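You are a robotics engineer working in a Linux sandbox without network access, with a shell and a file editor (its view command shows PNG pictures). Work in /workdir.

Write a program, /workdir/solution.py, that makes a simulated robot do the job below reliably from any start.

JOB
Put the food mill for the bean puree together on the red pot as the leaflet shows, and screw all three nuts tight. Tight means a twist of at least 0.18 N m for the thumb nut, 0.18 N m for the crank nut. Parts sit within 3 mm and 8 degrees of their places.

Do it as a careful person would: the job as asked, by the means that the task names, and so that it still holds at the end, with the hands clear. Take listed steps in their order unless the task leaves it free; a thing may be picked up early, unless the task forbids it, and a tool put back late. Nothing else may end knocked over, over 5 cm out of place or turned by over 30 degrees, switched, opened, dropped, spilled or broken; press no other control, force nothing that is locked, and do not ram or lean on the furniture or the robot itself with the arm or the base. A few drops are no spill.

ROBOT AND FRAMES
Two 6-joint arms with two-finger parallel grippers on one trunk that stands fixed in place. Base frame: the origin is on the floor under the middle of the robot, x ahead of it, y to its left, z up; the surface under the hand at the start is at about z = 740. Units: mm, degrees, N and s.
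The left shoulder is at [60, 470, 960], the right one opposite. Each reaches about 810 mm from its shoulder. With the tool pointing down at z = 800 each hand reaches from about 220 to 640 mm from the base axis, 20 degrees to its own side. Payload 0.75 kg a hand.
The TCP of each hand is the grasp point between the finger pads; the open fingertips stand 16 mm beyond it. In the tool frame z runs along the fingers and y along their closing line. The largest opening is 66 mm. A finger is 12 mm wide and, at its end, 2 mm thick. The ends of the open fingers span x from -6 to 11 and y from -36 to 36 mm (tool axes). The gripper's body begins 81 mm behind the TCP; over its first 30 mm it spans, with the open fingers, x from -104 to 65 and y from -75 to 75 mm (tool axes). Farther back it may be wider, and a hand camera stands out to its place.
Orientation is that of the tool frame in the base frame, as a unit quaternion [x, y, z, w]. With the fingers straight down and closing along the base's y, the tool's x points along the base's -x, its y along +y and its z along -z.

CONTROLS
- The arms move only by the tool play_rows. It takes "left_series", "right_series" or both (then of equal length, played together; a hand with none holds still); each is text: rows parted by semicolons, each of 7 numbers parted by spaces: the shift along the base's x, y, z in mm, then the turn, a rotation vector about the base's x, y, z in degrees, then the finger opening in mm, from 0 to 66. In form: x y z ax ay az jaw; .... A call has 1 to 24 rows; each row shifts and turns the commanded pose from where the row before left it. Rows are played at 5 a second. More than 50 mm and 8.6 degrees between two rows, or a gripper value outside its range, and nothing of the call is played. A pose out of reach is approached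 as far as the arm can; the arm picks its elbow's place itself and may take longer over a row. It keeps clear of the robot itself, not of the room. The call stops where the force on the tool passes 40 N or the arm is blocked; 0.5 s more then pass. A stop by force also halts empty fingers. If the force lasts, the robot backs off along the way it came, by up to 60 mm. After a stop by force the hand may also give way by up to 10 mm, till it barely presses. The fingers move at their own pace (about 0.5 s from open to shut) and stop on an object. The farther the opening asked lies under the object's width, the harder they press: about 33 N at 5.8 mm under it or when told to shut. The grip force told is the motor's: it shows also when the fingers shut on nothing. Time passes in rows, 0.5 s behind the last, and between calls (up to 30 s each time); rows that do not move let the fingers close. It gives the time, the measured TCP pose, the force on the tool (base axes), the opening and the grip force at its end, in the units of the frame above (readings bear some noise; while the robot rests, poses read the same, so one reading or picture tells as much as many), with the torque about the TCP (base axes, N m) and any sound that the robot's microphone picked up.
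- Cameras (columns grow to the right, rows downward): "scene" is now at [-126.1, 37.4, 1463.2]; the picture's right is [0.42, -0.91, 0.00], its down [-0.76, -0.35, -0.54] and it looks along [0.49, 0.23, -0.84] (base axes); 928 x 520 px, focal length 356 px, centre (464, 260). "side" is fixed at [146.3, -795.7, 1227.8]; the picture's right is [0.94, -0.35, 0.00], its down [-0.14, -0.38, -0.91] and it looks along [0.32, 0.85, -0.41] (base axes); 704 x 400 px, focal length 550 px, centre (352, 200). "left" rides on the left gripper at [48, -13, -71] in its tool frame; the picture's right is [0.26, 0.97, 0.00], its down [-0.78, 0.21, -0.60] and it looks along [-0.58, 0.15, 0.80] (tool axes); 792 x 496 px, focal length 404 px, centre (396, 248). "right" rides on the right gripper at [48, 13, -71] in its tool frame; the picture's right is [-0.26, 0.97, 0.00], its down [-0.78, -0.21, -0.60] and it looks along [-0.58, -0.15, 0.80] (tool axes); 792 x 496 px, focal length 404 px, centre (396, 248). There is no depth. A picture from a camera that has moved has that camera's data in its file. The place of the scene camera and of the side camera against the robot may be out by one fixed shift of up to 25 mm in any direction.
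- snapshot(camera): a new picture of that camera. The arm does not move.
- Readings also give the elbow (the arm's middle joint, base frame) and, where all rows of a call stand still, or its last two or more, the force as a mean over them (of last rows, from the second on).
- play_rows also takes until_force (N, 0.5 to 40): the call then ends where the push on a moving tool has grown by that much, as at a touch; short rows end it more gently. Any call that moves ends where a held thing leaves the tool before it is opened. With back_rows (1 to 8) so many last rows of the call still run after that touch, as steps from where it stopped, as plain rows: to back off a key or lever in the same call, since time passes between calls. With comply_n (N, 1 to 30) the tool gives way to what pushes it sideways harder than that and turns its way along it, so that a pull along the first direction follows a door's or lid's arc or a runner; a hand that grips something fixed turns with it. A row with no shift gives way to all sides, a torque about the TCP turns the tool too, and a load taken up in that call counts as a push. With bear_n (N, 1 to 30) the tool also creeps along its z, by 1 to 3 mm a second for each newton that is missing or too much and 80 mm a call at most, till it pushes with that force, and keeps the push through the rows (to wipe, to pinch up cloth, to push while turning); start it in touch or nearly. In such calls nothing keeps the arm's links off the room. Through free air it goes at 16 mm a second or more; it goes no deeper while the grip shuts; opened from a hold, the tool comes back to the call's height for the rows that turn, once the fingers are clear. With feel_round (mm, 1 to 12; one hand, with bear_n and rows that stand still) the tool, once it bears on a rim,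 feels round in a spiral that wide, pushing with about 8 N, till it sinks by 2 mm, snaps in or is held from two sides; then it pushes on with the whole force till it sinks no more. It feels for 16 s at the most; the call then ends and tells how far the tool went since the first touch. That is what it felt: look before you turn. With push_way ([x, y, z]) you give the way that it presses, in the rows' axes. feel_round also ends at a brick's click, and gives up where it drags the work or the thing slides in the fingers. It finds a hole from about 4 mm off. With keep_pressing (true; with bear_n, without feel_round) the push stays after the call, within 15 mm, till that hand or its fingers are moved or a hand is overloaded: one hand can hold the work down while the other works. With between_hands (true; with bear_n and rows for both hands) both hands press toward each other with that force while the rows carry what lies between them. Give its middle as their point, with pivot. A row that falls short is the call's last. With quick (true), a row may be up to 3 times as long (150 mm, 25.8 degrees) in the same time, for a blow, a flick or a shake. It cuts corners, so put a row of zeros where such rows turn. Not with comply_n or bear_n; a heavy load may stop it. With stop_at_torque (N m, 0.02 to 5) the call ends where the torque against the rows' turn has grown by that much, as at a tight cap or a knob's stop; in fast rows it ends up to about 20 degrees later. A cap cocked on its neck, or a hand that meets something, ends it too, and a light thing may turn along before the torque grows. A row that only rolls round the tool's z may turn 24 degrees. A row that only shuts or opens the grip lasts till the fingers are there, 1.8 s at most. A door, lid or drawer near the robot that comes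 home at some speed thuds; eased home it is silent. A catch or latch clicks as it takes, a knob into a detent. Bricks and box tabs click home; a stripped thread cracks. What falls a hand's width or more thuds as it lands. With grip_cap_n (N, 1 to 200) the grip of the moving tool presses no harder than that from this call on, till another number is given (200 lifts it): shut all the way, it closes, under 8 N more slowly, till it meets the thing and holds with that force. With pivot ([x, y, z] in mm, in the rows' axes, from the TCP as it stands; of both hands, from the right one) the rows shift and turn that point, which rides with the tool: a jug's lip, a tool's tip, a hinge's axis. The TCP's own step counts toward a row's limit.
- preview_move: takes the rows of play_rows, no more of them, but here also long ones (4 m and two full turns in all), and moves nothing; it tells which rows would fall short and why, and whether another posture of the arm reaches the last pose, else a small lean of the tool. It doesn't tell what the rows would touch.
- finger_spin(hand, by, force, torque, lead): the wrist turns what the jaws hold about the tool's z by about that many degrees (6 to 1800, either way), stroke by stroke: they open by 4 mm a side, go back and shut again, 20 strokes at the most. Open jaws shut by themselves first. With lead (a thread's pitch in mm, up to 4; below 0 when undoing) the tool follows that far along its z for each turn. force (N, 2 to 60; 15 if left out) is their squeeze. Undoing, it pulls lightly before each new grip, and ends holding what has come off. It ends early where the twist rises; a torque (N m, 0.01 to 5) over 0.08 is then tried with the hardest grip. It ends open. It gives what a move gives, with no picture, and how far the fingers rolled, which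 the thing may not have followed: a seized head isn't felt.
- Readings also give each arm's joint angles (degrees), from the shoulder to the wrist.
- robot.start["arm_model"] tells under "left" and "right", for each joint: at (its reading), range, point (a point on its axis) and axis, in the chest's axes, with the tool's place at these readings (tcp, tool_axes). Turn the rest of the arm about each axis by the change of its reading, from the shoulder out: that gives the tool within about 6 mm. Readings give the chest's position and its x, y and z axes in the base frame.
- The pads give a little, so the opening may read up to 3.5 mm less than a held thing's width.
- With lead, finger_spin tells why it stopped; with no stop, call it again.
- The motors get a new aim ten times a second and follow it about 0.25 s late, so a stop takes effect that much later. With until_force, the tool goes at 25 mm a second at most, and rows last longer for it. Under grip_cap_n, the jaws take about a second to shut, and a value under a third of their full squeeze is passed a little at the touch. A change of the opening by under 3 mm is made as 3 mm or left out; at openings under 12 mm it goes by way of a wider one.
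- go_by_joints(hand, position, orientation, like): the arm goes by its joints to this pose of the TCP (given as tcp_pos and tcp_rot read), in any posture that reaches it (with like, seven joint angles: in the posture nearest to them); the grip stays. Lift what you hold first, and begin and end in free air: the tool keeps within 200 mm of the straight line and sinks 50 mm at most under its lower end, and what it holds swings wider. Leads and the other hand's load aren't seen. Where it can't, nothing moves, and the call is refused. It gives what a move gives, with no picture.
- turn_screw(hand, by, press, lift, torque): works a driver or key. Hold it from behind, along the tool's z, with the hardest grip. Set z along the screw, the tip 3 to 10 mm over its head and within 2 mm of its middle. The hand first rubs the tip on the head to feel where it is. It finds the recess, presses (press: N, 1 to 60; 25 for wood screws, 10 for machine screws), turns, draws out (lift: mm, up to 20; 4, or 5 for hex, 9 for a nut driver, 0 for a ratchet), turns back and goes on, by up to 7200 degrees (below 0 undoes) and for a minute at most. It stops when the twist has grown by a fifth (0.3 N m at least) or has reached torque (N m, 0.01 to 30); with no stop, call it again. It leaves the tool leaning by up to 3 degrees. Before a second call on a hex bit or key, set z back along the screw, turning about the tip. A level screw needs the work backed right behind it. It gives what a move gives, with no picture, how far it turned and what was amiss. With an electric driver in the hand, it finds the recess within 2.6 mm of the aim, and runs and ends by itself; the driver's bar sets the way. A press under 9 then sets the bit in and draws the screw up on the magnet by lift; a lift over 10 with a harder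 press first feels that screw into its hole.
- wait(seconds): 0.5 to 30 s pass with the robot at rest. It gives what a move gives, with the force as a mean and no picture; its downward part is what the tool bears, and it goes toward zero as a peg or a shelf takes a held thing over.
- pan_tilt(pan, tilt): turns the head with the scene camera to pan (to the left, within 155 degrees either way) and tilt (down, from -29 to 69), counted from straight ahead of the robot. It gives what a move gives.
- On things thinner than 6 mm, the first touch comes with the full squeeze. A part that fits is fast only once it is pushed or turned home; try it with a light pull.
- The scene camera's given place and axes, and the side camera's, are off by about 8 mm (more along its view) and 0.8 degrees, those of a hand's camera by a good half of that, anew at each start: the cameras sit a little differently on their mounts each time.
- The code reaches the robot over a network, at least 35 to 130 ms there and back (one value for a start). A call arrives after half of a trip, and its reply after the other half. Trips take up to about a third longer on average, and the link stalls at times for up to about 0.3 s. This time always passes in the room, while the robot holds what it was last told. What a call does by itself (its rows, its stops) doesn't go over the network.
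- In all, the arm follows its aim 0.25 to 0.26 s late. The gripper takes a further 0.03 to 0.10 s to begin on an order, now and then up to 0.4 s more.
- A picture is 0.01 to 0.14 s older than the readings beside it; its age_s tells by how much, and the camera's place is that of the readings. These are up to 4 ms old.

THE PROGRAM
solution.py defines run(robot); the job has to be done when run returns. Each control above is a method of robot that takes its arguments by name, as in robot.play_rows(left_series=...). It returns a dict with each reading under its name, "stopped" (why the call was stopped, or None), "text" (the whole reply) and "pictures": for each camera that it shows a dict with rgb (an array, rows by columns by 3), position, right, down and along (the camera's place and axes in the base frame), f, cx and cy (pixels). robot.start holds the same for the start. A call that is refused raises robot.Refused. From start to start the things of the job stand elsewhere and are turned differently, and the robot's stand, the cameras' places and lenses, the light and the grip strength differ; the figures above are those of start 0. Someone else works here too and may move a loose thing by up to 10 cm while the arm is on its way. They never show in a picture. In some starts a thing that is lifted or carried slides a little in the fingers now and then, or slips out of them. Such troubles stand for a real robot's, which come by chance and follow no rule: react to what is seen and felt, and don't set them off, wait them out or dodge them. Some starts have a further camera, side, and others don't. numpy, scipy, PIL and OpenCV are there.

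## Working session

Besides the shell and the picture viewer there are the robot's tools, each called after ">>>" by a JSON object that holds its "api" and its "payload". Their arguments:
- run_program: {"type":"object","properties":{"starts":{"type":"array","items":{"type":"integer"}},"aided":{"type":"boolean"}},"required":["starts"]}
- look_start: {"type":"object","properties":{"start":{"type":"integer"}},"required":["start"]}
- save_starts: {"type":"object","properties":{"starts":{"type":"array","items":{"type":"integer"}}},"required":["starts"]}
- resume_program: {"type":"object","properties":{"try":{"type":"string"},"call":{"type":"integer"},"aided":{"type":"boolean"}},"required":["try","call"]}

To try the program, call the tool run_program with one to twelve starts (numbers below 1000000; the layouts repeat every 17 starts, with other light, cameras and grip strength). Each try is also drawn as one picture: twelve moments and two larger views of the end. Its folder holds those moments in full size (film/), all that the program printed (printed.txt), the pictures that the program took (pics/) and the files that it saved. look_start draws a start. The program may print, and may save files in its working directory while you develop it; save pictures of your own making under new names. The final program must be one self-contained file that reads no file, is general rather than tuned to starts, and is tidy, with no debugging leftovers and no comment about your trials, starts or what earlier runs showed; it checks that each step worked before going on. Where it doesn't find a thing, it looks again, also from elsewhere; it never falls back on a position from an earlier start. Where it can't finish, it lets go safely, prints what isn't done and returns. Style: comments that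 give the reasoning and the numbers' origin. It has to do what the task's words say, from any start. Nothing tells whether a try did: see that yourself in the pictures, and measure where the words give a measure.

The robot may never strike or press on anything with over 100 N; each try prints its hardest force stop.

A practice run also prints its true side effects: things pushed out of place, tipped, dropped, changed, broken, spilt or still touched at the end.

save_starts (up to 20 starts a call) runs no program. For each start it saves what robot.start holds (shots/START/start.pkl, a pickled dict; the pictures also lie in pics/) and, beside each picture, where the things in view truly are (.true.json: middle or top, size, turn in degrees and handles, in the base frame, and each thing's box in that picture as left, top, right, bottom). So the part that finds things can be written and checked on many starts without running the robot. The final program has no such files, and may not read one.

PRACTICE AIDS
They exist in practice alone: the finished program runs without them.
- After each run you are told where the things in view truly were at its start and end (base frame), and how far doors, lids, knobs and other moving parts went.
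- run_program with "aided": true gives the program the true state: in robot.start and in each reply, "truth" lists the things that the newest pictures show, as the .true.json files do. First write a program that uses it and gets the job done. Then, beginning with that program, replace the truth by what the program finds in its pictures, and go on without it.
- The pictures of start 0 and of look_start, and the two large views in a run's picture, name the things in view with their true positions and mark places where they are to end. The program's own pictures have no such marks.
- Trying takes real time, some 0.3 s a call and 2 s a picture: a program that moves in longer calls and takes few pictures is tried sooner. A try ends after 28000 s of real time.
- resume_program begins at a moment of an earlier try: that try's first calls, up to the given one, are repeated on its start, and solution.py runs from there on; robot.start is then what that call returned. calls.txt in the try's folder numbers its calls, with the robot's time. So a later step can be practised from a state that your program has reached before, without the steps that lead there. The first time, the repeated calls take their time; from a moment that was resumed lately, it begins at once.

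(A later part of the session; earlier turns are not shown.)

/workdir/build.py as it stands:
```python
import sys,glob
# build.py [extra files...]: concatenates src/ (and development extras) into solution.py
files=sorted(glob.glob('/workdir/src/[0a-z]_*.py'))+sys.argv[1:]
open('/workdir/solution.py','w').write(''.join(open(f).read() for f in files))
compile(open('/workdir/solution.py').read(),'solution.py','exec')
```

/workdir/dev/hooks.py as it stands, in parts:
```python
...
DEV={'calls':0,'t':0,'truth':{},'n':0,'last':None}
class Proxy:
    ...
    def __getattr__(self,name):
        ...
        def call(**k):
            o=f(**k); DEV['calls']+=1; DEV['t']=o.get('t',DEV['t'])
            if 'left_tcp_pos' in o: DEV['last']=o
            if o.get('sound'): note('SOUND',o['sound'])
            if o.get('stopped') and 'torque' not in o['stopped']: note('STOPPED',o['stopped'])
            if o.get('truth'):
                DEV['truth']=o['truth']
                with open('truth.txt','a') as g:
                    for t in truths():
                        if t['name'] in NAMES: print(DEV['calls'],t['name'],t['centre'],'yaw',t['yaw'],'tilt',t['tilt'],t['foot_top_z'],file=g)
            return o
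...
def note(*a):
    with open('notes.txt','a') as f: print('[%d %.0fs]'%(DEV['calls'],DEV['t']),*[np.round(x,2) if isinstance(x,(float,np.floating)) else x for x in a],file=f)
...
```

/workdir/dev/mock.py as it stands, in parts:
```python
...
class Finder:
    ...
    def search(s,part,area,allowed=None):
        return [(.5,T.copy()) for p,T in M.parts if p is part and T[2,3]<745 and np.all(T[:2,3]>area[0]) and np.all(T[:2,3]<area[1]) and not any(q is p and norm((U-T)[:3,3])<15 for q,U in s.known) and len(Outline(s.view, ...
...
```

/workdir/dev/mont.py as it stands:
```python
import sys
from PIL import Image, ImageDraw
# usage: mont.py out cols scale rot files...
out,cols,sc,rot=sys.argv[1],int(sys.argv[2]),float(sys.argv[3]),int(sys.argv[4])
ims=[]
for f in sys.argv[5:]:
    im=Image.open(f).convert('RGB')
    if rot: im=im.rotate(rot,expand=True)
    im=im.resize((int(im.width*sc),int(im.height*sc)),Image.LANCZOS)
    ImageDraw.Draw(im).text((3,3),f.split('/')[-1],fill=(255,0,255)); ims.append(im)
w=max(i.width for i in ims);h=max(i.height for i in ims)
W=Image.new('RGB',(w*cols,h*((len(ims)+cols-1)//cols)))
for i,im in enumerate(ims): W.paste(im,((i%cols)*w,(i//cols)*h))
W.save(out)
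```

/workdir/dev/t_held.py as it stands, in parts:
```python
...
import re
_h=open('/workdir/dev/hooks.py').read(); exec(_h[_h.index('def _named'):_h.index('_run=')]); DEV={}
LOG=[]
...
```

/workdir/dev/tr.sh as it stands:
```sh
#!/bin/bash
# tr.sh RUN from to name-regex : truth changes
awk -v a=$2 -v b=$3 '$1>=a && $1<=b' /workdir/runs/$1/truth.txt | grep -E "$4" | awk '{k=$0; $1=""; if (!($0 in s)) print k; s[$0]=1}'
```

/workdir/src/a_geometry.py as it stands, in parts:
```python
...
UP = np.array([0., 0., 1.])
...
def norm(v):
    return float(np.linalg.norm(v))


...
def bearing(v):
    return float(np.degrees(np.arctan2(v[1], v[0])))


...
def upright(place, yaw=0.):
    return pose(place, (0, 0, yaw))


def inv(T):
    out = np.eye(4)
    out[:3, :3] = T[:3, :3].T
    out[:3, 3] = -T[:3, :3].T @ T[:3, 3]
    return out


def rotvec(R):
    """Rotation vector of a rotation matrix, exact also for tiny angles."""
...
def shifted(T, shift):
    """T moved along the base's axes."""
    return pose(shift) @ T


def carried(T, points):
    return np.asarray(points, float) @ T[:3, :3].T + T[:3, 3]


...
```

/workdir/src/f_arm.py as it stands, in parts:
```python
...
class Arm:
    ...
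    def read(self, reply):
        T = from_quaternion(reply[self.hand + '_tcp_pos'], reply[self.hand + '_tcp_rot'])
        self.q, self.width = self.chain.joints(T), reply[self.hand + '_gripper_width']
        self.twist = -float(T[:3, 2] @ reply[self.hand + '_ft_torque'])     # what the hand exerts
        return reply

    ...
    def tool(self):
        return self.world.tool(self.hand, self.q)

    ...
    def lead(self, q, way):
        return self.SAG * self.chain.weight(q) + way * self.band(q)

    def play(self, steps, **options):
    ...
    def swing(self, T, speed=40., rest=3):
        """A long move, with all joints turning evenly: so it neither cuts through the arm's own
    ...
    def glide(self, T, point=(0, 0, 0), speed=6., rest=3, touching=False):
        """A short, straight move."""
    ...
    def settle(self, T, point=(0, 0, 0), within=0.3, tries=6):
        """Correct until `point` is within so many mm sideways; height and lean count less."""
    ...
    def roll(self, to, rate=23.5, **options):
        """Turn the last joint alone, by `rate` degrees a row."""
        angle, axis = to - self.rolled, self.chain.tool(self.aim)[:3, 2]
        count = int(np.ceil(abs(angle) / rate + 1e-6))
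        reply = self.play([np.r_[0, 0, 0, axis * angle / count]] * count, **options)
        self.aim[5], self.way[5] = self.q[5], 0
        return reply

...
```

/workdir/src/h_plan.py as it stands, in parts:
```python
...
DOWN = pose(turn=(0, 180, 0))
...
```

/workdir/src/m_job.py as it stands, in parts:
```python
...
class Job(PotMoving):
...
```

```bash
cd /workdir; python - <<'E'
s=open('dev/hooks.py').read()
s=s.replace("""            if o.get('sound'):""","""            if 'left_tcp_pos' in o and name!='snapshot':
                with open('replies.txt','a') as g: print(DEV['calls'],name,'%.1f'%o['t'],*['%s %s'%(h[0].upper(),' '.join('%.2f'%x for x in [*o[h+'_tcp_pos'],*o[h+'_joint angles'],o[h+'_gripper_width'],o[h+'_grip_force'],*o[h+'_wrist_force'],*o[h+'_ft_torque']])) for h in ('left','right') if h+'_series' in k],file=g)
            if o.get('sound'):""")
open('dev/hooks.py','w').write(s)
E
cat > dev/t_creep.py <<'E'
def main(robot):
    job=Job(robot); arm=job.left
    def show(tag): note(tag,'tips',carried(arm.tool,(0,0,16)),'q',arm.q,'aim-q',arm.aim-arm.q,'way',arm.way)
    for place in ((530,308,930),(405,50,930),(400,333,930)):
        T=upright(place,bearing(np.array(place)-arm.chain.shoulder))@DOWN
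        for mode in ('down','down+centre','up','up+centre'):
            arm.swing(shifted(T,UP*(25 if 'down' in mode else -25)))
            arm.glide(T); arm.settle(T,within=1.,tries=2); show('%s %s'%(place,mode))
            if 'centre' in mode:
                arm.way[:]=0; new=arm.q+arm.lead(arm.q,arm.way); A,B=arm.chain.tool(arm.aim),arm.chain.tool(new)
                arm.play([np.r_[(B-A)[:3,3],rotvec((B@inv(A))[:3,:3])],np.zeros(6)]); arm.aim=new; show('  centred')
            robot.wait(seconds=4); arm.play([np.zeros(6)]); show('  waited')
            arm.roll(-166); show('  back')
            arm.roll(166,11.); show('  stroke')
            arm.roll(-166); show('  back')
            arm.roll(0,11.); show('  half')
E
python build.py dev/hooks.py dev/t_creep.py
```

```text
(no output)
```

>>> {"api": "run_program", "payload": {"starts": [45]}}

```text
start 45: the program ran to its end; ended at 339 s after 120 calls; force stops 0; side effects: none; picture: runs/025_start45/film.png
truly, at the start (base frame, mm): enamel pot middle [551.0, 195.0, 782.0], turned -86.0 degrees; mill bowl middle [561.0, 525.0, 790.0], turned 66.0 degrees; sieve disc middle [508.0, -265.0, 749.0], turned -77.0 degrees; mill paddle middle [495.0, -16.0, 792.0], turned -24.0 degrees; spacer bush middle [326.0, 217.0, 761.0], turned 105.0 degrees; bridge bar middle [332.0, 397.0, 745.0], turned 84.0 degrees; crank middle [368.0, -85.0, 763.0], turned 100.0 degrees; thumb nut middle [358.0, -204.0, 749.0], turned 92.0 degrees; thumb nut middle [387.0, 41.0, 749.0], turned -108.0 degrees; crank nut middle [537.0, -142.0, 751.0], turned -121.0 degrees
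truly, at the end (base frame, mm): enamel pot middle [551.0, 195.0, 782.0], turned -86.0 degrees; mill bowl middle [561.0, 525.0, 790.0], turned 66.0 degrees; sieve disc middle [508.0, -265.0, 749.0], turned -77.0 degrees; mill paddle middle [495.0, -16.0, 792.0], turned -24.0 degrees; spacer bush middle [326.0, 217.0, 761.0], turned 105.0 degrees; bridge bar middle [332.0, 397.0, 745.0], turned 84.0 degrees; crank middle [368.0, -85.0, 763.0], turned 100.0 degrees; thumb nut middle [358.0, -204.0, 749.0], turned 92.0 degrees; thumb nut middle [387.0, 41.0, 749.0], turned -108.0 degrees; crank nut middle [537.0, -142.0, 751.0], turned -121.0 degrees
```

```bash
cd /workdir; cat runs/025_start45/notes.txt | sed 's/\[\([0-9]*\) \([0-9]*\)s\]/\2/; s/  */ /g' | awk '{ if ($0 ~ /down|up/) print; else {sub(/aim-q.*/,""); print} }' | cut -c1-190
```

```text
7 (530, 308, 930) down tips [529.39 307.64 915.3 ] q [18.98 30.17 71.05 0.23 78.74 -0.51] aim-q [-0.18 -0.41 -1.07 -0.01 0.12 0.23] way [-1. 1. -1. 1. 1. -1.]
12 waited tips [530.12 307.73 915.4 ] q [18.95 30.22 70.96 0.21 78.68 -0.54] 
14 back tips [529.97 308.11 915.9 ] q [ 19.01 30.35 70.63 0. 79.13 165.4 ] 
22 stroke tips [532.36 307. 915.1 ] q [ 18.93 30.59 70.38 0.27 78.71 -164.8 ] 
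26 back tips [530.83 307.69 914.8 ] q [ 18.97 30.69 70.27 0.12 79.26 164.76] 
29 half tips [530.96 307.64 913.8 ] q [18.91 30.64 70.55 0.25 78.88 1.03] 
34 (530, 308, 930) down+centre tips [530.83 307.39 914. ] q [19.06 30.47 70.8 -0.02 78.62 -0.27] aim-q [ 0.18 -0.41 -0.17 0.12 -0.12 0.08] way [ 1. 1. 1. 1. -1. -1.]
35 centred tips [530.63 306.86 914. ] q [19.08 30.45 70.83 0.1 78.59 -0.39] 
40 waited tips [530.72 306.73 914. ] q [19.04 30.47 70.81 0.21 78.58 -0.59] 
42 back tips [531.93 307.19 913.8 ] q [ 19.09 30.44 70.89 -0.13 78.22 165.04] 
50 stroke tips [532.66 307.43 914.8 ] q [ 19.1 30.48 70.62 -0.29 78.38 -164.28] 
53 back tips [532.03 307.19 914.3 ] q [ 19.09 30.44 70.79 -0.13 78.31 164.56] 
57 half tips [528.71 307.21 914.5 ] q [19.13 30.4 70.83 0.06 79.12 1.51] 
61 (530, 308, 930) up tips [529.83 307.28 912.6 ] q [19.04 30.6 70.86 0.15 78.75 -0.58] aim-q [-0.2 -1.91 -1.07 0.12 0.12 0.25] way [-1. -1. -1. 1. 1. 1.]
67 waited tips [530.43 307.16 914.4 ] q [19.05 30.37 70.88 0.1 78.61 -0.42] 
69 back tips [530.92 306.66 916.3 ] q [ 19.08 30.44 70.4 0.11 79.04 165.45] 
76 stroke tips [530.83 307.24 919.3 ] q [ 18.99 30.21 70.2 0.19 79.41 -164.6 ] 
80 back tips [531.6 307.1 919.7] q [ 18.96 30.13 70.27 0.22 79.14 164.73] 
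83 half tips [531.42 307.32 920.2 ] q [18.98 30.04 70.33 0.15 79.14 1.46] 
88 (530, 308, 930) up+centre tips [529.77 308.72 913.9 ] q [19.01 30.1 71.45 -0.15 78.24 -0.41] aim-q [ 0.2 -1.9 -1.07 -0.12 0.12 0.25] way [ 1. -1. -1. -1. 1. 1.]
89 centred tips [529.23 308.46 914.1 ] q [18.96 30.06 71.48 0.1 78.33 -0.52] 
94 waited tips [529.56 308.06 914.8 ] q [19. 30.03 71.39 0.08 78.34 -0.47] 
96 back tips [531.35 309.46 914.7 ] q [ 18.97 30.14 71.22 -0.37 78.19 165.58] 
104 stroke tips [530.93 309.06 915.3 ] q [ 19.02 30.11 71.15 -0.36 78.37 -164.69] 
108 back tips [530.42 308.96 915.4 ] q [ 19.05 30.05 71.24 -0.36 78.38 164.83] 
111 half tips [528.73 308.16 914.7 ] q [19.01 29.95 71.54 0.09 78.38 1.04] 
117 (405, 50, 930) down tips [404.49 49.5 914.2 ] q [50.57 41.39 51.62 0.26 86.74 -0.11] aim-q [-0.2 -2.1 -0.18 0.12 -0.12 0.25] way [-1. -1. 1. 1. -1. 1.]
122 waited tips [404.4 50.23 913.2 ] q [50.57 41.28 52. 0.16 86.51 -0.11] 
124 back tips [405.06 50.77 913.5 ] q [ 50.38 41.22 52.06 0.4 86.47 165.52] 
132 stroke tips [408.96 53.18 916.6 ] q [ 49.93 40.82 52.2 0.33 86.22 -164.89] 
136 back tips [408.21 53.74 917.1 ] q [ 49.95 40.86 52.03 0.33 86.65 164.94] 
139 half tips [407.79 53.73 917.5 ] q [49.96 40.79 52.07 0.42 86.68 1.52] 
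147 (405, 50, 930) down+centre tips [403.37 50.51 913.4 ] q [50.68 41.36 51.83 0.05 86.92 0.11] aim-q [ 0.2 -2.1 -0.65 0.12 0.12 0.12] way [ 1. -1. 1. 1. 1. 1.]
148 centred tips [403.53 49.99 913. ] q [50.74 41.29 52.03 -0.05 86.57 0.43] 
153 waited tips [403.2 50.1 912.7] q [50.74 41.32 52.03 0. 86.65 0.43] 
155 back tips [402.98 50.07 909.3 ] q [ 50.72 41.31 52.7 0.11 85.95 165.46] 
163 stroke tips [404.08 51.04 912. ] q [ 50.73 41.21 52.37 -0.32 86.36 -164.63] 
166 back tips [403.27 51.42 909.5 ] q [ 50.63 41.22 52.83 0.03 86.06 164.55] 
170 half tips [402.51 51.54 913.8 ] q [50.64 41.19 52.06 0.15 87.06 1.09] 
174 (405, 50, 930) up tips [404.44 50.62 913.1 ] q [50.66 41.37 51.88 -0.15 86.7 -0.25] aim-q [-0.25 -2.1 -1.08 0.03 0.12 0.25] way [-1. -1. -1. -1. 1. 1.]
180 waited tips [404.89 50.46 915.3 ] q [50.64 41.17 51.81 -0.15 86.71 -0.18] 
182 back tips [406.39 49.28 919.9 ] q [ 50.63 41.16 50.95 -0.25 87.12 165.39] 
189 stroke tips [409.13 51.46 921.9 ] q [ 50.29 41.01 50.84 -0.31 87.26 -164.5 ] 
193 back tips [409.55 50.8 921. ] q [ 50.27 40.99 51.05 -0.24 86.83 164.78] 
196 half tips [408.16 51.22 922.4 ] q [50.28 40.91 50.93 -0.04 87.29 1.35] 
201 (405, 50, 930) up+centre tips [405.23 49.79 915.4 ] q [50.61 41.61 51. -0.05 87.29 -0.46] aim-q [ 0.2 -2.1 -1.08 -0.12 0.12 0.25] way [ 1. -1. -1. -1. 1. 1.]
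202 centred tips [405.13 50.29 914.6 ] q [50.59 41.49 51.37 -0.05 87.04 -0.49] 
207 waited tips [405.03 50.29 914.9 ] q [50.6 41.47 51.35 -0.05 87.08 -0.48] 
210 back tips [404.48 49.37 914.8 ] q [ 50.64 41.65 51.04 0.11 87.28 165.64] 
217 stroke tips [406.14 49.32 914.5 ] q [ 50.53 41.66 51.07 0.07 86.95 -164.54] 
221 back tips [405.74 49.64 915.9 ] q [ 50.55 41.57 50.98 0.04 87.2 164.63] 
224 half tips [408.09 49.85 917.8 ] q [50.52 41.58 50.58 -0.4 87.26 1.25] 
230 (400, 333, 930) down tips [399.47 333.02 913.6 ] q [ 22.07 6.17 107.93 -0.17 65.7 0.12] aim-q [-0.2 -0.27 -0.13 0.12 -0.12 0.25] way [-1. 1. 1. 1. -1. 1.]
236 waited tips [399.01 333.53 912.7 ] q [ 21.99 6.28 107.98 -0.12 65.77 0.03] 
238 back tips [400.15 333.55 911.5 ] q [ 21.8 6.38 108.08 0.11 65.29 165.5 ] 
245 stroke tips [399.94 335.49 909.8 ] q [ 21.8 6.51 108.27 -0.4 65.22 -164.45] 
249 back tips [398.76 334.08 910. ] q [ 21.79 6.47 108.29 0.13 65.35 164.65] 
252 half tips [395.87 334.61 909.7 ] q [ 21.79 6.42 108.41 0.3 65.93 1.16] 
257 (400, 333, 930) down+centre tips [399.92 333.23 914.1 ] q [ 21.8 6.22 107.76 0.22 65.86 -0.44] aim-q [ 0.2 -0.27 -0.13 0.12 -0.12 0.25] way [ 1. 1. 1. 1. -1. 1.]
258 centred tips [399.23 333.68 914.2 ] q [ 21.8 6.31 107.63 0.17 66.27 -0.42] 
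263 waited tips [399.66 333.47 914.7 ] q [ 21.82 6.28 107.56 0.15 66.26 -0.39] 
266 back tips [401.81 331.13 914.6 ] q [ 21.86 6.33 107.51 0.46 65.56 165.31] 
273 stroke tips [401.49 332.07 914.5 ] q [ 21.8 6.31 107.56 0.36 65.66 -164.88] 
276 back tips [401.6 332.2 914.5] q [ 21.85 6.32 107.55 0.22 65.66 164.93] 
280 half tips [400.03 332.96 914.6 ] q [ 21.9 6.23 107.64 0.1 65.99 1.58] 
286 (400, 333, 930) up tips [399.79 332.17 914.7 ] q [ 22.01 6.31 107.52 0.12 66.15 -0.3 ] aim-q [ 0.18 -0.27 -1.03 -0.12 0.12 0.25] way [ 1. 1. -1. -1. 1. 1.]
292 waited tips [400.63 332.06 915.2 ] q [ 21.99 6.34 107.37 0.1 66.16 -0.31] 
294 back tips [403.11 330.43 914.6 ] q [ 22.09 6.67 107.05 0.09 65.81 166.16] 
301 stroke tips [402.46 329.7 914.3 ] q [ 22.13 6.73 107.04 0.28 65.91 -165.32] 
305 back tips [402.74 329.42 913.4 ] q [ 22.18 6.91 106.98 0.24 65.87 164.74] 
308 half tips [401.44 331.24 913.4 ] q [ 22.15 6.91 106.99 -0.07 66.36 1.68] 
316 (400, 333, 930) up+centre tips [400.14 333.23 916.5 ] q [ 21.98 6.11 107.4 -0.15 66.4 0.03] aim-q [-0.2 -1.23 -0.89 -0.12 0.12 -0.25] way [-1. -1. -1. -1. 1. -1.]
317 centred tips [400.89 332.88 916.3 ] q [ 21.95 6.11 107.44 -0.07 66.11 -0.03] 
322 waited tips [400.46 332.89 916.1 ] q [ 21.96 6.13 107.46 -0.05 66.18 -0.17] 
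325 back tips [401.63 332.69 916.4 ] q [ 21.98 6.16 107.36 -0.16 66.03 165.43] 
332 stroke tips [401.13 332.59 916.5 ] q [ 22.03 6.09 107.43 -0.16 66.04 -165.02] 
336 back tips [401.1 332.3 916.6] q [ 22.06 6.16 107.32 -0.15 66.19 164.93] 
339 half tips [400.46 332.16 916.6 ] q [ 22. 6.12 107.37 0.07 66.26 0.99] 
339 end cpu 1
```

```bash
cd /workdir/runs; awk '$1>=440 && $1<=493' 024_start40/fits.txt | grep -v "held\|scene" | cut -c1-130; ../dev/tr.sh 024_start40 380 493 "bar"; python ../dev/mont.py /tmp/m.png 2 0.5 0 024_start40/fit_0445.jpg 024_start40/fit_0484.jpg 024_start40/fit_0486.jpg 024_start40/fit_0490.jpg; ls 024_start40/fit_04[4-9]*
```

```text
445 left pot  OK sup 0.65 shown 0.13 [-0.18  0.76  0.21  0.36  0.08 -0.62]
445 left mill bowl  OK sup 0.69 shown 0.54 [ 0.55 -0.98 -0.02 -0.2  -0.01 -0.7 ]
445 left paddle  OK sup 0.74 shown 0.61 [ 0.15 -0.65  0.09  0.2  -0.06 -2.65]
445 left bridge bar  OK sup 0.85 shown 0.67 [-0.52 -0.02  0.02  0.07  0.09 -8.25]
445 left thumb nut  OK sup 0.87 shown 1.00 [ 0.61  0.58 -0.39 -0.01 -0.01  0.01]
450 right thumb nut  OK sup 0.63 shown 1.00 [-0.27  0.33  0.21 -0.    0.02 -0.  ]
453 right thumb nut  OK sup 0.66 shown 0.87 [-0.25  0.43 -0.16 -0.01  0.02 -0.11]
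456 right thumb nut  OK sup 0.71 shown 1.00 [ 0.36  0.06 -0.25 -0.01  0.02  0.01]
472 left thumb nut  OK sup 0.68 shown 1.00 [-0.71 -0.53  0.44 -0.    0.01 -0.  ]
472 left crank  OK sup 0.85 shown 1.00 [-0.05  0.28 -0.06  0.    0.   -0.  ]
472 left crank nut  OK sup 0.84 shown 1.00 [-0.09 -0.2  -0.05 -0.02  0.01 -0.01]
475 left thumb nut  OK sup 0.63 shown 1.00 [ 0.22  0.04  0.13 -0.    0.    0.  ]
478 left thumb nut  OK sup 0.69 shown 1.00 [ 0.12  0.28  0.15  0.01 -0.    0.01]
484 left pot  OK sup 0.76 shown 0.18 [-0.16 -0.18 -0.08 -0.17  0.1  -0.14]
484 left mill bowl  OK sup 0.60 shown 0.36 [ 0.17 -0.16  0.    0.09  0.01 -0.1 ]
484 left paddle  -- sup 0.93 shown 0.06 [-0.09  0.05 -0.05  0.01 -0.01  0.02]
484 left bridge bar  -- sup 0.00 shown 0.00 [0. 0. 0. 0. 0. 0.]
484 left thumb nut  -- sup 0.00 shown 0.00 [0. 0. 0. 0. 0. 0.]
486 left pot  -- sup 0.80 shown 0.12 [ 0.16 -0.02 -0.11  0.01 -0.12 -0.04]
486 left mill bowl  OK sup 0.54 shown 0.42 [ 0.04 -0.07 -0.11  0.02 -0.02  0.02]
486 left paddle  -- sup 0.90 shown 0.12 [-0.22  0.04 -0.02 -0.02 -0.06  0.03]
486 left bridge bar  -- sup 0.89 shown 0.12 [ 0.56 -0.04 -0.06  0.02 -0.13 -0.02]
486 left thumb nut  -- sup 0.00 shown 0.00 [0. 0. 0. 0. 0. 0.]
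488 left pot  OK sup 0.81 shown 0.13 [-0.08 -0.35 -0.18  0.   -0.08 -0.01]
488 left mill bowl  OK sup 0.58 shown 0.36 [-0.09 -0.28 -0.11  0.01  0.01 -0.05]
488 left paddle  -- sup 0.93 shown 0.09 [-0.42 -0.13 -0.18 -0.01 -0.02  0.09]
488 left bridge bar  -- sup 0.91 shown 0.08 [ 0.4  -0.2  -0.18 -0.12 -0.05 -0.02]
488 left thumb nut  -- sup 0.00 shown 0.00 [0. 0. 0. 0. 0. 0.]
380 bridge bar [459.0, 139.0, 850.0] yaw -140.0 tilt 0 [845.0, 855.0]
391 bridge bar [456.0, 141.0, 850.0] yaw -143.0 tilt 0 [845.0, 855.0]
396 bridge bar [456.0, 141.0, 850.0] yaw -144.0 tilt 0 [845.0, 855.0]
397 bridge bar [456.0, 140.0, 851.0] yaw -143.0 tilt 1 [845.0, 858.0]
398 bridge bar [456.0, 140.0, 851.0] yaw -144.0 tilt 1 [845.0, 857.0]
399 bridge bar [456.0, 140.0, 850.0] yaw -143.0 tilt 0 [845.0, 855.0]
403 bridge bar [456.0, 139.0, 850.0] yaw -144.0 tilt 0 [845.0, 855.0]
404 bridge bar [455.0, 141.0, 850.0] yaw -144.0 tilt 0 [845.0, 855.0]
405 bridge bar [456.0, 140.0, 850.0] yaw -144.0 tilt 0 [845.0, 855.0]
413 bridge bar [455.0, 141.0, 850.0] yaw -145.0 tilt 0 [845.0, 855.0]
420 bridge bar [455.0, 141.0, 850.0] yaw -146.0 tilt 0 [845.0, 855.0]
421 bridge bar [455.0, 140.0, 850.0] yaw -146.0 tilt 0 [845.0, 855.0]
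427 bridge bar [455.0, 141.0, 850.0] yaw -147.0 tilt 0 [845.0, 856.0]
428 bridge bar [455.0, 140.0, 850.0] yaw -147.0 tilt 0 [845.0, 856.0]
429 bridge bar [455.0, 140.0, 850.0] yaw -147.0 tilt 0 [845.0, 855.0]
433 bridge bar [456.0, 140.0, 850.0] yaw -147.0 tilt 0 [845.0, 856.0]
434 bridge bar [456.0, 139.0, 850.0] yaw -147.0 tilt 0 [845.0, 855.0]
438 bridge bar [456.0, 140.0, 850.0] yaw -148.0 tilt 0 [845.0, 855.0]
439 bridge bar [456.0, 139.0, 850.0] yaw -148.0 tilt 0 [845.0, 855.0]
440 bridge bar [457.0, 139.0, 850.0] yaw -149.0 tilt 0 [845.0, 855.0]
024_start40/fit_0445.jpg
024_start40/fit_0450.jpg
024_start40/fit_0453.jpg
024_start40/fit_0456.jpg
024_start40/fit_0460.jpg
024_start40/fit_0463.jpg
024_start40/fit_0472.jpg
024_start40/fit_0475.jpg
024_start40/fit_0478.jpg
024_start40/fit_0482.jpg
024_start40/fit_0484.jpg
024_start40/fit_0486.jpg
024_start40/fit_0488.jpg
024_start40/fit_0493.jpg
024_start40/fit_0497.jpgTraceback (most recent call last):
  File "/workdir/runs/../dev/mont.py", line 7, in <module>
    im=Image.open(f).convert('RGB')
       ~~~~~~~~~~^^^
    fp = builtins.open(filename, "rb")
FileNotFoundError: [Errno 2] No such file or directory: '024_start40/fit_0490.jpg'
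```

```bash
cd /workdir; cat > dev/t_twist.py <<'E'
import re,glob,sys,numpy as np
def wrap(a): return (a+180)%360-180
for run in sys.argv[1:]:
    tr={}
    try: lines=open(run+'/truth.txt').read().splitlines()
    except OSError: continue
    for l in lines:
        m=re.match(r'(\d+) (.*?) \[(.*?)\] yaw (\S+) tilt (\S+)',l); tr.setdefault(int(m[1]),[]).append((m[2],np.array(eval(m[3])),float(m[4])))
    def rel(c,name,near):
        while c not in tr: c-=1
        nuts=[t for t in tr[c] if t[0]==name]; base=[t for t in tr[c] if t[0]==('mill bowl' if name=='thumb nut' else 'mill paddle')]
        if not nuts or not base: return np.nan
        n=min(nuts,key=lambda t:np.linalg.norm(t[1][:2]-near)); return n[2]-base[0][2]
    for l in open(run+'/notes.txt'):
        m=re.match(r'\[(\d+) \d+s\] (.*)',l)
        if not m: continue
        c,t=int(m[1]),m[2]
        if t.startswith('gripped'): name=t[8:17]
        if t.startswith('inserted'): c0=c
        if t.startswith('regrip'): near=np.array([float(x) for x in re.search(r'\[(.*?)\]',t)[1].split()])
        if t.startswith('tighten'):
            drag=float(t.split()[1]); tw=[float(x) for x in re.search(r'\[(.*?)\]',t)[1].split()]
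            r0=rel(c0,name,near); d=[wrap(r0-rel(c-len(tw)+1+i,name,near)) for i in range(len(tw))]
            print(run[-11:],name[:5],'drag',drag,' '.join('%.0f:%.2f'%(a,b) for a,b in zip(d,tw)))
E
python dev/t_twist.py runs/02[0-4]_*; dev/tr.sh 024_start48 296 298 "thumb|bowl"
```

```text
/020_start3 thumb drag 0.04 5:0.00 6:0.13 8:0.21 9:0.25 12:0.31
/020_start3 thumb drag 0.04 0:0.00 3:0.18 5:0.23 8:0.28 8:0.20 8:0.12 8:0.17 8:0.24 9:0.24 9:0.23 10:0.27 13:0.28 14:0.33
/020_start3 crank drag 0.05 33:0.00 33:0.04 35:0.04 39:0.01 42:0.02 46:0.02 48:0.01 52:0.00 55:0.01 59:0.04 62:0.05 66:0.05 69:0.04 73:0.04 76:0.05 80:0.05 84:0.03
/020_start3 crank drag 0.05 33:0.00 32:0.01 32:0.04 32:0.15 33:0.18 36:0.20 38:0.15 41:0.16 44:0.18 47:0.23 50:0.16 52:0.22 56:0.25 58:0.23 62:0.27 64:0.30
/023_start0 thumb drag 0.07 8:0.00 9:0.27 10:0.20 11:0.18 13:0.32 15:0.38
/023_start0 thumb drag 0.06 8:0.00 8:0.26 10:0.27 13:0.29
/023_start0 crank drag 0.05 41:0.00 41:0.09 41:0.16 41:0.17 43:0.22 45:0.25 49:0.23 52:0.22 55:0.25 57:0.27 60:0.21 63:0.27 64:0.23 64:0.27 64:0.25 67:0.29 69:0.25 73:0.28 75:0.35
023_start10 thumb drag 0.07 8:0.00 8:0.23 10:0.28 12:0.36
023_start10 thumb drag 0.07 14:0.00 14:0.11 14:0.29 16:0.38
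023_start10 crank drag 0.07 44:0.00 44:0.04 45:0.16 44:0.13 44:0.26 47:0.23 50:0.21 50:0.24 50:0.20 50:0.17 50:0.21 51:0.22 51:0.25 51:0.40
023_start12 thumb drag 0.06 3:0.00 6:0.26 9:0.22 13:0.32 13:0.26
023_start12 thumb drag 0.05 4:0.00 4:0.14 4:0.19 6:0.24 9:0.24 11:0.31 14:0.38
023_start12 crank drag 0.06 28:0.00 28:0.04 28:0.09 28:0.14 31:0.19 35:0.15 37:0.22 39:0.22 41:0.25 45:0.24 48:0.22 51:0.26 52:0.23 55:0.23 58:0.27 60:0.30
/023_start8 thumb drag 0.07 12:0.00 12:0.06 12:0.19 13:0.27 16:0.34
/023_start8 thumb drag 0.08 3:0.00 5:0.21 8:0.25 10:0.28 13:0.39
/023_start8 crank drag 0.09 27:0.00 27:0.03 26:0.13 26:0.18 28:0.13 31:0.21 33:0.22 37:0.22 40:0.18 43:0.22 45:0.28 49:0.23 51:0.28 54:0.25 57:0.30 60:0.33
024_start35 thumb drag 0.08 0:0.00 3:0.20 6:0.24 9:0.20 12:0.32 12:0.18 12:0.21 12:0.21 13:0.18 13:0.20 13:0.24 13:0.23 14:0.25 14:0.26 14:0.29 14:0.24 14:0.32 15:0.24 15:0.32
024_start35 thumb drag 0.06 9:0.00 9:0.15 10:0.29 13:0.28
024_start36 thumb drag 0.07 9:0.00 12:0.24 15:0.26 18:0.32
024_start36 thumb drag 0.05 6:0.00 8:0.23 11:0.27 13:0.30
024_start36 crank drag 0.06 6:0.00 6:0.09 8:0.12 11:0.12 14:0.10 17:0.16 20:0.14 22:0.16 26:0.16 29:0.13 33:0.19 34:0.18 38:0.20 41:0.17 45:0.18 47:0.22 51:0.21 53:0.27 57:0.21 59:0.26 62:0.22 65:0.26 68:0.28 71:0.21 73:0.28 76:0.27
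024_start37 thumb drag 0.05 4:0.00 6:0.17 10:0.26 13:0.30 16:0.35
024_start37 thumb drag 0.06 19:0.00 21:0.48 23:0.51
024_start37 crank drag 0.06 12:0.00 12:0.08 14:0.11 16:0.14 19:0.20 21:0.17 24:0.15 27:0.11 30:0.18 33:0.23 36:0.20 40:0.20 42:0.21 45:0.19 45:0.22 48:0.26 50:0.23 52:0.25 55:0.27 58:0.25 60:0.29 62:0.23 64:0.25 65:0.25 66:0.22 67:0.26
024_start39 thumb drag 0.08 8:0.00 11:0.21 13:0.30 16:0.40
024_start39 thumb drag 0.1 5:0.00 4:0.15 7:0.26 10:0.26 12:0.29 15:0.32
024_start39 crank drag 0.07 35:0.00 35:0.12 35:0.15 36:0.15 37:0.23 41:0.23 43:0.24 47:0.24 49:0.19 51:0.28 54:0.25 56:0.24 58:0.31 59:0.27
024_start40 thumb drag 0.04 20:0.00 20:0.35 21:0.43
024_start41 thumb drag 0.05 6:0.00 9:0.21 12:0.32 15:0.37
024_start43 thumb drag 0.07 8:0.00 8:0.21 10:0.31 13:0.34
024_start43 thumb drag 0.07 4:0.00 6:0.22 8:0.24 10:0.25 11:0.28 13:0.32
024_start43 crank drag 0.06 32:0.00 32:0.08 32:0.03 32:0.10 32:0.16 35:0.21 37:0.18 37:0.08 37:0.11 38:0.18 40:0.24 43:0.24 45:0.25 47:0.27 51:0.30
024_start49 thumb drag 0.06 5:0.00 5:0.10 5:0.13 6:0.21 9:0.28 12:0.32
024_start49 thumb drag 0.09 7:0.00 7:-0.12 7:0.14 9:0.25 12:0.31
024_start49 crank drag 0.07 27:0.00 27:0.10 27:0.12 28:0.17 32:0.21 34:0.18 38:0.22 41:0.21 44:0.21 47:0.26 50:0.28 53:0.24 57:0.26 58:0.28 62:0.30
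296 mill bowl [435.0, 218.0, 817.0] yaw 99.0 tilt 0 [767.0, 867.0]
296 thumb nut [538.0, -137.0, 749.0] yaw 4.0 tilt 0 [740.0, 759.0]
296 thumb nut [417.0, 330.0, 870.0] yaw 134.0 tilt 0 [861.0, 880.0]
298 thumb nut [417.0, 330.0, 870.0] yaw 28.0 tilt 0 [861.0, 880.0]
```

```bash
cd /workdir/runs; echo 38; awk '/checkpoint 6_/{f=1} f' 024_start38/notes.txt | grep -v "in hand\|seen \[\|regrip\|stroke" | cut -c1-220 | head -24; echo 37;  awk '/checkpoint 9_/{f=1} f' 024_start37/notes.txt | grep -v "in hand\|regrip\|stroke" | cut -c1-200 | tail -n +8| head -60
```

```text
38
[326 690s] === checkpoint 6_0 call 326 cpu 93
[330 700s] plan thumb nut ('right', 30, 0, 0, array([310., -32.]))
[333 707s]   moved thumb nut 0.62 0.78 [ 1.23  0.61 -2.3   0.06 -0.13  0.02]
[340 718s] STOPPED stopped in row 4 (right hand): the force on the tool passed its limit at 40 N (the readings are from after the stop); the commanded pose is now the measured one
[340 718s] TROUBLE the right arm was stopped: stopped in row 4 (right hand): the force on the tool passed its limit at 40 N (the readings are from after the stop); the commanded pose is now the measured one
[347 728s] === checkpoint 6_1 call 347 cpu 97
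[350 734s] plan thumb nut ('right', 30, 0, 0, array([310., -32.]))
[359 751s] STOPPED stopped in row 4 (right hand): the force on the tool passed its limit at 46 N (the readings are from after the stop); the commanded pose is now the measured one
[359 751s] TROUBLE the right arm was stopped: stopped in row 4 (right hand): the force on the tool passed its limit at 46 N (the readings are from after the stop); the commanded pose is now the measured one
[366 761s] === checkpoint 6_2 call 366 cpu 102
[369 766s] plan thumb nut ('right', 30, 0, 0, array([296., -32.]))
[378 783s] STOPPED stopped in row 4 (right hand): the force on the tool passed its limit at 52 N (the readings are from after the stop); the commanded pose is now the measured one
[378 783s] TROUBLE the right arm was stopped: stopped in row 4 (right hand): the force on the tool passed its limit at 52 N (the readings are from after the stop); the commanded pose is now the measured one
[385 793s] === checkpoint 6_3 call 385 cpu 107
[388 798s] plan thumb nut ('right', 30, 0, 0, array([310., -32.]))
[397 816s] STOPPED stopped in row 4 (right hand): the force on the tool passed its limit at 43 N (the readings are from after the stop); the commanded pose is now the measured one
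[397 816s] TROUBLE the right arm was stopped: stopped in row 4 (right hand): the force on the tool passed its limit at 43 N (the readings are from after the stop); the commanded pose is now the measured one
[404 825s] === checkpoint 6_4 call 404 cpu 111
[407 830s] plan thumb nut ('right', 30, 0, 0, array([310., -32.]))
[414 844s] STOPPED stopped in row 7 (right hand): the force on the tool passed its limit at 44 N (the readings are from after the stop); the commanded pose is now the measured one
[414 844s] TROUBLE the right arm was stopped: stopped in row 7 (right hand): the force on the tool passed its limit at 44 N (the readings are from after the stop); the commanded pose is now the measured one
[421 853s] === checkpoint 6_5 call 421 cpu 116
[424 859s] plan thumb nut ('right', 30, 0, 0, array([310., -32.]))
[433 876s] STOPPED stopped in row 4 (right hand): the force on the tool passed its limit at 44 N (the readings are from after the stop); the commanded pose is now the measured one
37
[548 1150s] gripped crank nut 26.3 [ 0.06 -0.   -0.94]
[552 1157s] seen [None, True, True, True, True, None, True]
[554 1160s] seen [None, True, True, True, True, None, True]
[556 1162s] seen [None, True, True, True, True, None, True]
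[556 1162s] lined up [-0.18 -0.29 16.43  0.29 -0.24  0.11]
[557 1166s] pushed to 3.3 [ 0.01  0.15  6.01  0.15 -0.14  0.34]
[558 1166s] inserted [-0.    0.26  6.24  0.68 -0.29  0.31]
[561 1173s] knob [-5.04 -1.03  0.28 -0.17  0.15 -0.45]
[563 1177s] knob [ 1.52  0.57  0.4  -0.22  0.34 -0.01]
[668 1345s] tighten 0.06 [0.   0.08 0.11 0.14 0.2  0.17 0.15 0.11 0.18 0.23 0.2  0.2  0.21 0.19 0.22 0.26 0.23 0.25 0.27 0.25 0.29 0.23 0.25 0.25 0.22 0.26]
[671 1348s] crank askew -3.81
[671 1348s] fork off by [-6.46  4.34  1.53  0.86  0.28 -5.7 ]
[672 1351s] fork off by [-31.6   16.38  -2.82  -0.02   0.25   3.25]
[673 1355s] fork off by [ 2.49  0.23 -2.41 -0.13 -0.01 -0.02]
[681 1371s] seen [None, False, False, False, False, False, None, False]
[681 1371s] TROUBLE the crank nut is not where it was
[686 1379s] end cpu 187
```

```bash
cd /workdir/runs; ../dev/tr.sh 024_start37 640 686 "pot|bowl|crank \[|paddle"; sed -n '668,676p' 024_start37/calls.txt; echo; awk '$1>=329 && $1<=341' 024_start38/fits.txt | grep -v scene; ../dev/tr.sh 024_start38 330 347 "thumb"; sed -n '330,341p' 024_start38/calls.txt; python ../dev/mont.py /tmp/m.png 2 0.5 0 024_start38/fit_0330.jpg 024_start38/fit_0333.jpg 024_start38/fit_033[5-9].jpg
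```

```text
640 enamel pot [476.0, 194.0, 782.0] yaw -115.0 tilt 0 [740.0, 825.0]
640 mill bowl [477.0, 194.0, 817.0] yaw 64.0 tilt 0 [767.0, 867.0]
640 mill paddle [477.0, 194.0, 825.0] yaw -138.0 tilt 1 [772.0, 879.0]
640 crank [455.0, 168.0, 879.0] yaw -131.0 tilt 1 [855.0, 902.0]
643 mill paddle [477.0, 193.0, 825.0] yaw -138.0 tilt 1 [772.0, 879.0]
643 crank [456.0, 168.0, 879.0] yaw -131.0 tilt 1 [855.0, 902.0]
644 mill paddle [478.0, 193.0, 825.0] yaw -141.0 tilt 1 [772.0, 879.0]
644 crank [455.0, 169.0, 879.0] yaw -134.0 tilt 1 [855.0, 902.0]
645 mill paddle [478.0, 193.0, 825.0] yaw -143.0 tilt 1 [772.0, 878.0]
645 crank [454.0, 169.0, 879.0] yaw -136.0 tilt 1 [855.0, 902.0]
646 mill paddle [478.0, 193.0, 825.0] yaw -144.0 tilt 1 [772.0, 878.0]
646 crank [453.0, 170.0, 879.0] yaw -137.0 tilt 1 [855.0, 902.0]
648 mill paddle [478.0, 193.0, 825.0] yaw -146.0 tilt 1 [772.0, 878.0]
648 crank [453.0, 171.0, 879.0] yaw -138.0 tilt 1 [855.0, 902.0]
649 crank [452.0, 171.0, 879.0] yaw -139.0 tilt 1 [855.0, 902.0]
650 mill paddle [478.0, 193.0, 825.0] yaw -147.0 tilt 1 [772.0, 879.0]
650 crank [452.0, 171.0, 879.0] yaw -140.0 tilt 1 [855.0, 902.0]
652 mill paddle [478.0, 193.0, 825.0] yaw -148.0 tilt 1 [772.0, 879.0]
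652 crank [452.0, 172.0, 879.0] yaw -140.0 tilt 1 [855.0, 902.0]
653 crank [452.0, 172.0, 879.0] yaw -141.0 tilt 1 [855.0, 902.0]
654 crank [451.0, 172.0, 879.0] yaw -141.0 tilt 1 [855.0, 902.0]
655 mill paddle [478.0, 193.0, 825.0] yaw -149.0 tilt 1 [772.0, 879.0]
655 crank [451.0, 172.0, 879.0] yaw -142.0 tilt 1 [855.0, 902.0]
656 mill paddle [477.0, 193.0, 825.0] yaw -149.0 tilt 1 [772.0, 879.0]
656 crank [451.0, 173.0, 879.0] yaw -142.0 tilt 1 [855.0, 902.0]
657 mill paddle [478.0, 193.0, 825.0] yaw -153.0 tilt 1 [772.0, 879.0]
657 crank [450.0, 174.0, 879.0] yaw -145.0 tilt 1 [855.0, 902.0]
658 mill paddle [478.0, 194.0, 826.0] yaw -153.0 tilt 1 [773.0, 879.0]
658 crank [450.0, 175.0, 879.0] yaw -146.0 tilt 1 [856.0, 903.0]
659 mill paddle [478.0, 193.0, 826.0] yaw -155.0 tilt 1 [773.0, 879.0]
659 crank [450.0, 176.0, 879.0] yaw -148.0 tilt 1 [856.0, 903.0]
660 mill paddle [478.0, 193.0, 826.0] yaw -156.0 tilt 1 [773.0, 879.0]
660 crank [450.0, 176.0, 879.0] yaw -148.0 tilt 1 [856.0, 902.0]
661 mill paddle [478.0, 193.0, 825.0] yaw -156.0 tilt 1 [773.0, 878.0]
661 crank [450.0, 176.0, 879.0] yaw -149.0 tilt 0 [856.0, 902.0]
662 mill paddle [478.0, 193.0, 825.0] yaw -157.0 tilt 1 [773.0, 878.0]
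662 crank [450.0, 177.0, 879.0] yaw -149.0 tilt 1 [856.0, 902.0]
663 mill paddle [478.0, 193.0, 825.0] yaw -158.0 tilt 1 [773.0, 878.0]
663 crank [449.0, 177.0, 879.0] yaw -151.0 tilt 1 [856.0, 902.0]
664 mill paddle [478.0, 193.0, 825.0] yaw -159.0 tilt 1 [772.0, 878.0]
664 crank [449.0, 178.0, 879.0] yaw -152.0 tilt 1 [856.0, 902.0]
665 mill paddle [478.0, 194.0, 825.0] yaw -161.0 tilt 0 [772.0, 878.0]
665 crank [449.0, 179.0, 879.0] yaw -153.0 tilt 0 [856.0, 903.0]
666 mill paddle [478.0, 194.0, 825.0] yaw -163.0 tilt 0 [772.0, 878.0]
666 crank [449.0, 180.0, 879.0] yaw -156.0 tilt 0 [856.0, 903.0]
667 mill paddle [478.0, 194.0, 825.0] yaw -166.0 tilt 0 [773.0, 878.0]
667 crank [447.0, 182.0, 879.0] yaw -159.0 tilt 1 [856.0, 903.0]
668 mill paddle [479.0, 193.0, 825.0] yaw -168.0 tilt 0 [772.0, 878.0]
668 crank [448.0, 183.0, 879.0] yaw -161.0 tilt 1 [856.0, 903.0]
669 mill paddle [479.0, 194.0, 825.0] yaw -167.0 tilt 1 [772.0, 879.0]
669 crank [448.0, 183.0, 879.0] yaw -160.0 tilt 1 [856.0, 903.0]
671 mill bowl [478.0, 194.0, 817.0] yaw 64.0 tilt 0 [767.0, 867.0]
672 mill paddle [478.0, 194.0, 826.0] yaw -162.0 tilt 2 [771.0, 880.0]
672 crank [450.0, 180.0, 880.0] yaw -155.0 tilt 2 [856.0, 905.0]
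673 enamel pot [500.0, 195.0, 782.0] yaw -107.0 tilt 0 [740.0, 825.0]
673 mill bowl [502.0, 195.0, 817.0] yaw 72.0 tilt 0 [767.0, 867.0]
673 mill paddle [502.0, 195.0, 826.0] yaw -147.0 tilt 2 [772.0, 880.0]
673 crank [479.0, 174.0, 880.0] yaw -139.0 tilt 2 [856.0, 905.0]
674 mill paddle [503.0, 195.0, 826.0] yaw -144.0 tilt 2 [772.0, 880.0]
674 crank [480.0, 173.0, 880.0] yaw -137.0 tilt 2 [856.0, 905.0]
675 mill paddle [503.0, 195.0, 825.0] yaw -137.0 tilt 1 [772.0, 879.0]
675 crank [482.0, 170.0, 880.0] yaw -130.0 tilt 1 [856.0, 903.0]
676 mill paddle [501.0, 194.0, 825.0] yaw -123.0 tilt 0 [773.0, 878.0]
676 crank [487.0, 164.0, 879.0] yaw -116.0 tilt 0 [855.0, 902.0]
668 1344.9 s play_rows
669 1345.8 s play_rows
670 1346.6 s play_rows
671 1348.3 s play_rows
672 1350.9 s play_rows
673 1354.6 s play_rows
674 1356.4 s play_rows
675 1357.3 s play_rows
676 1360.5 s play_rows

330 right thumb nut  OK sup 0.79 shown 1.00 [-8.14 -0.69 -1.36  0.1  -0.07 -0.  ]
330 right crank nut  OK sup 0.86 shown 1.00 [ 5.9  -6.46 -2.87 -0.65 -0.2  -1.78]
330 right thumb nut  OK sup 0.94 shown 1.00 [-0.3  -0.42 -0.62  0.05  0.05 -0.04]
333 right thumb nut  OK sup 0.78 shown 1.00 [ 2.59  1.5  -2.58  0.04 -0.06  0.01]
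337 right thumb nut  OK sup 0.79 shown 1.00 [ 0.57  0.17 -0.87  0.02  0.27 -0.02]
330 thumb nut [525.0, -267.0, 749.0] yaw 120.0 tilt 0 [740.0, 759.0]
330 thumb nut [346.0, -282.0, 749.0] yaw -120.0 tilt 0 [740.0, 759.0]
330 700.1 s snapshot
331 704.2 s play_rows
332 706.8 s play_rows
333 707.0 s snapshot
334 709.2 s play_rows
335 710.9 s play_rows
336 712.7 s play_rows
337 712.9 s snapshot
338 715.2 s play_rows
339 717.2 s play_rows
340 718.5 s play_rows
341 719.6 s play_rows
```

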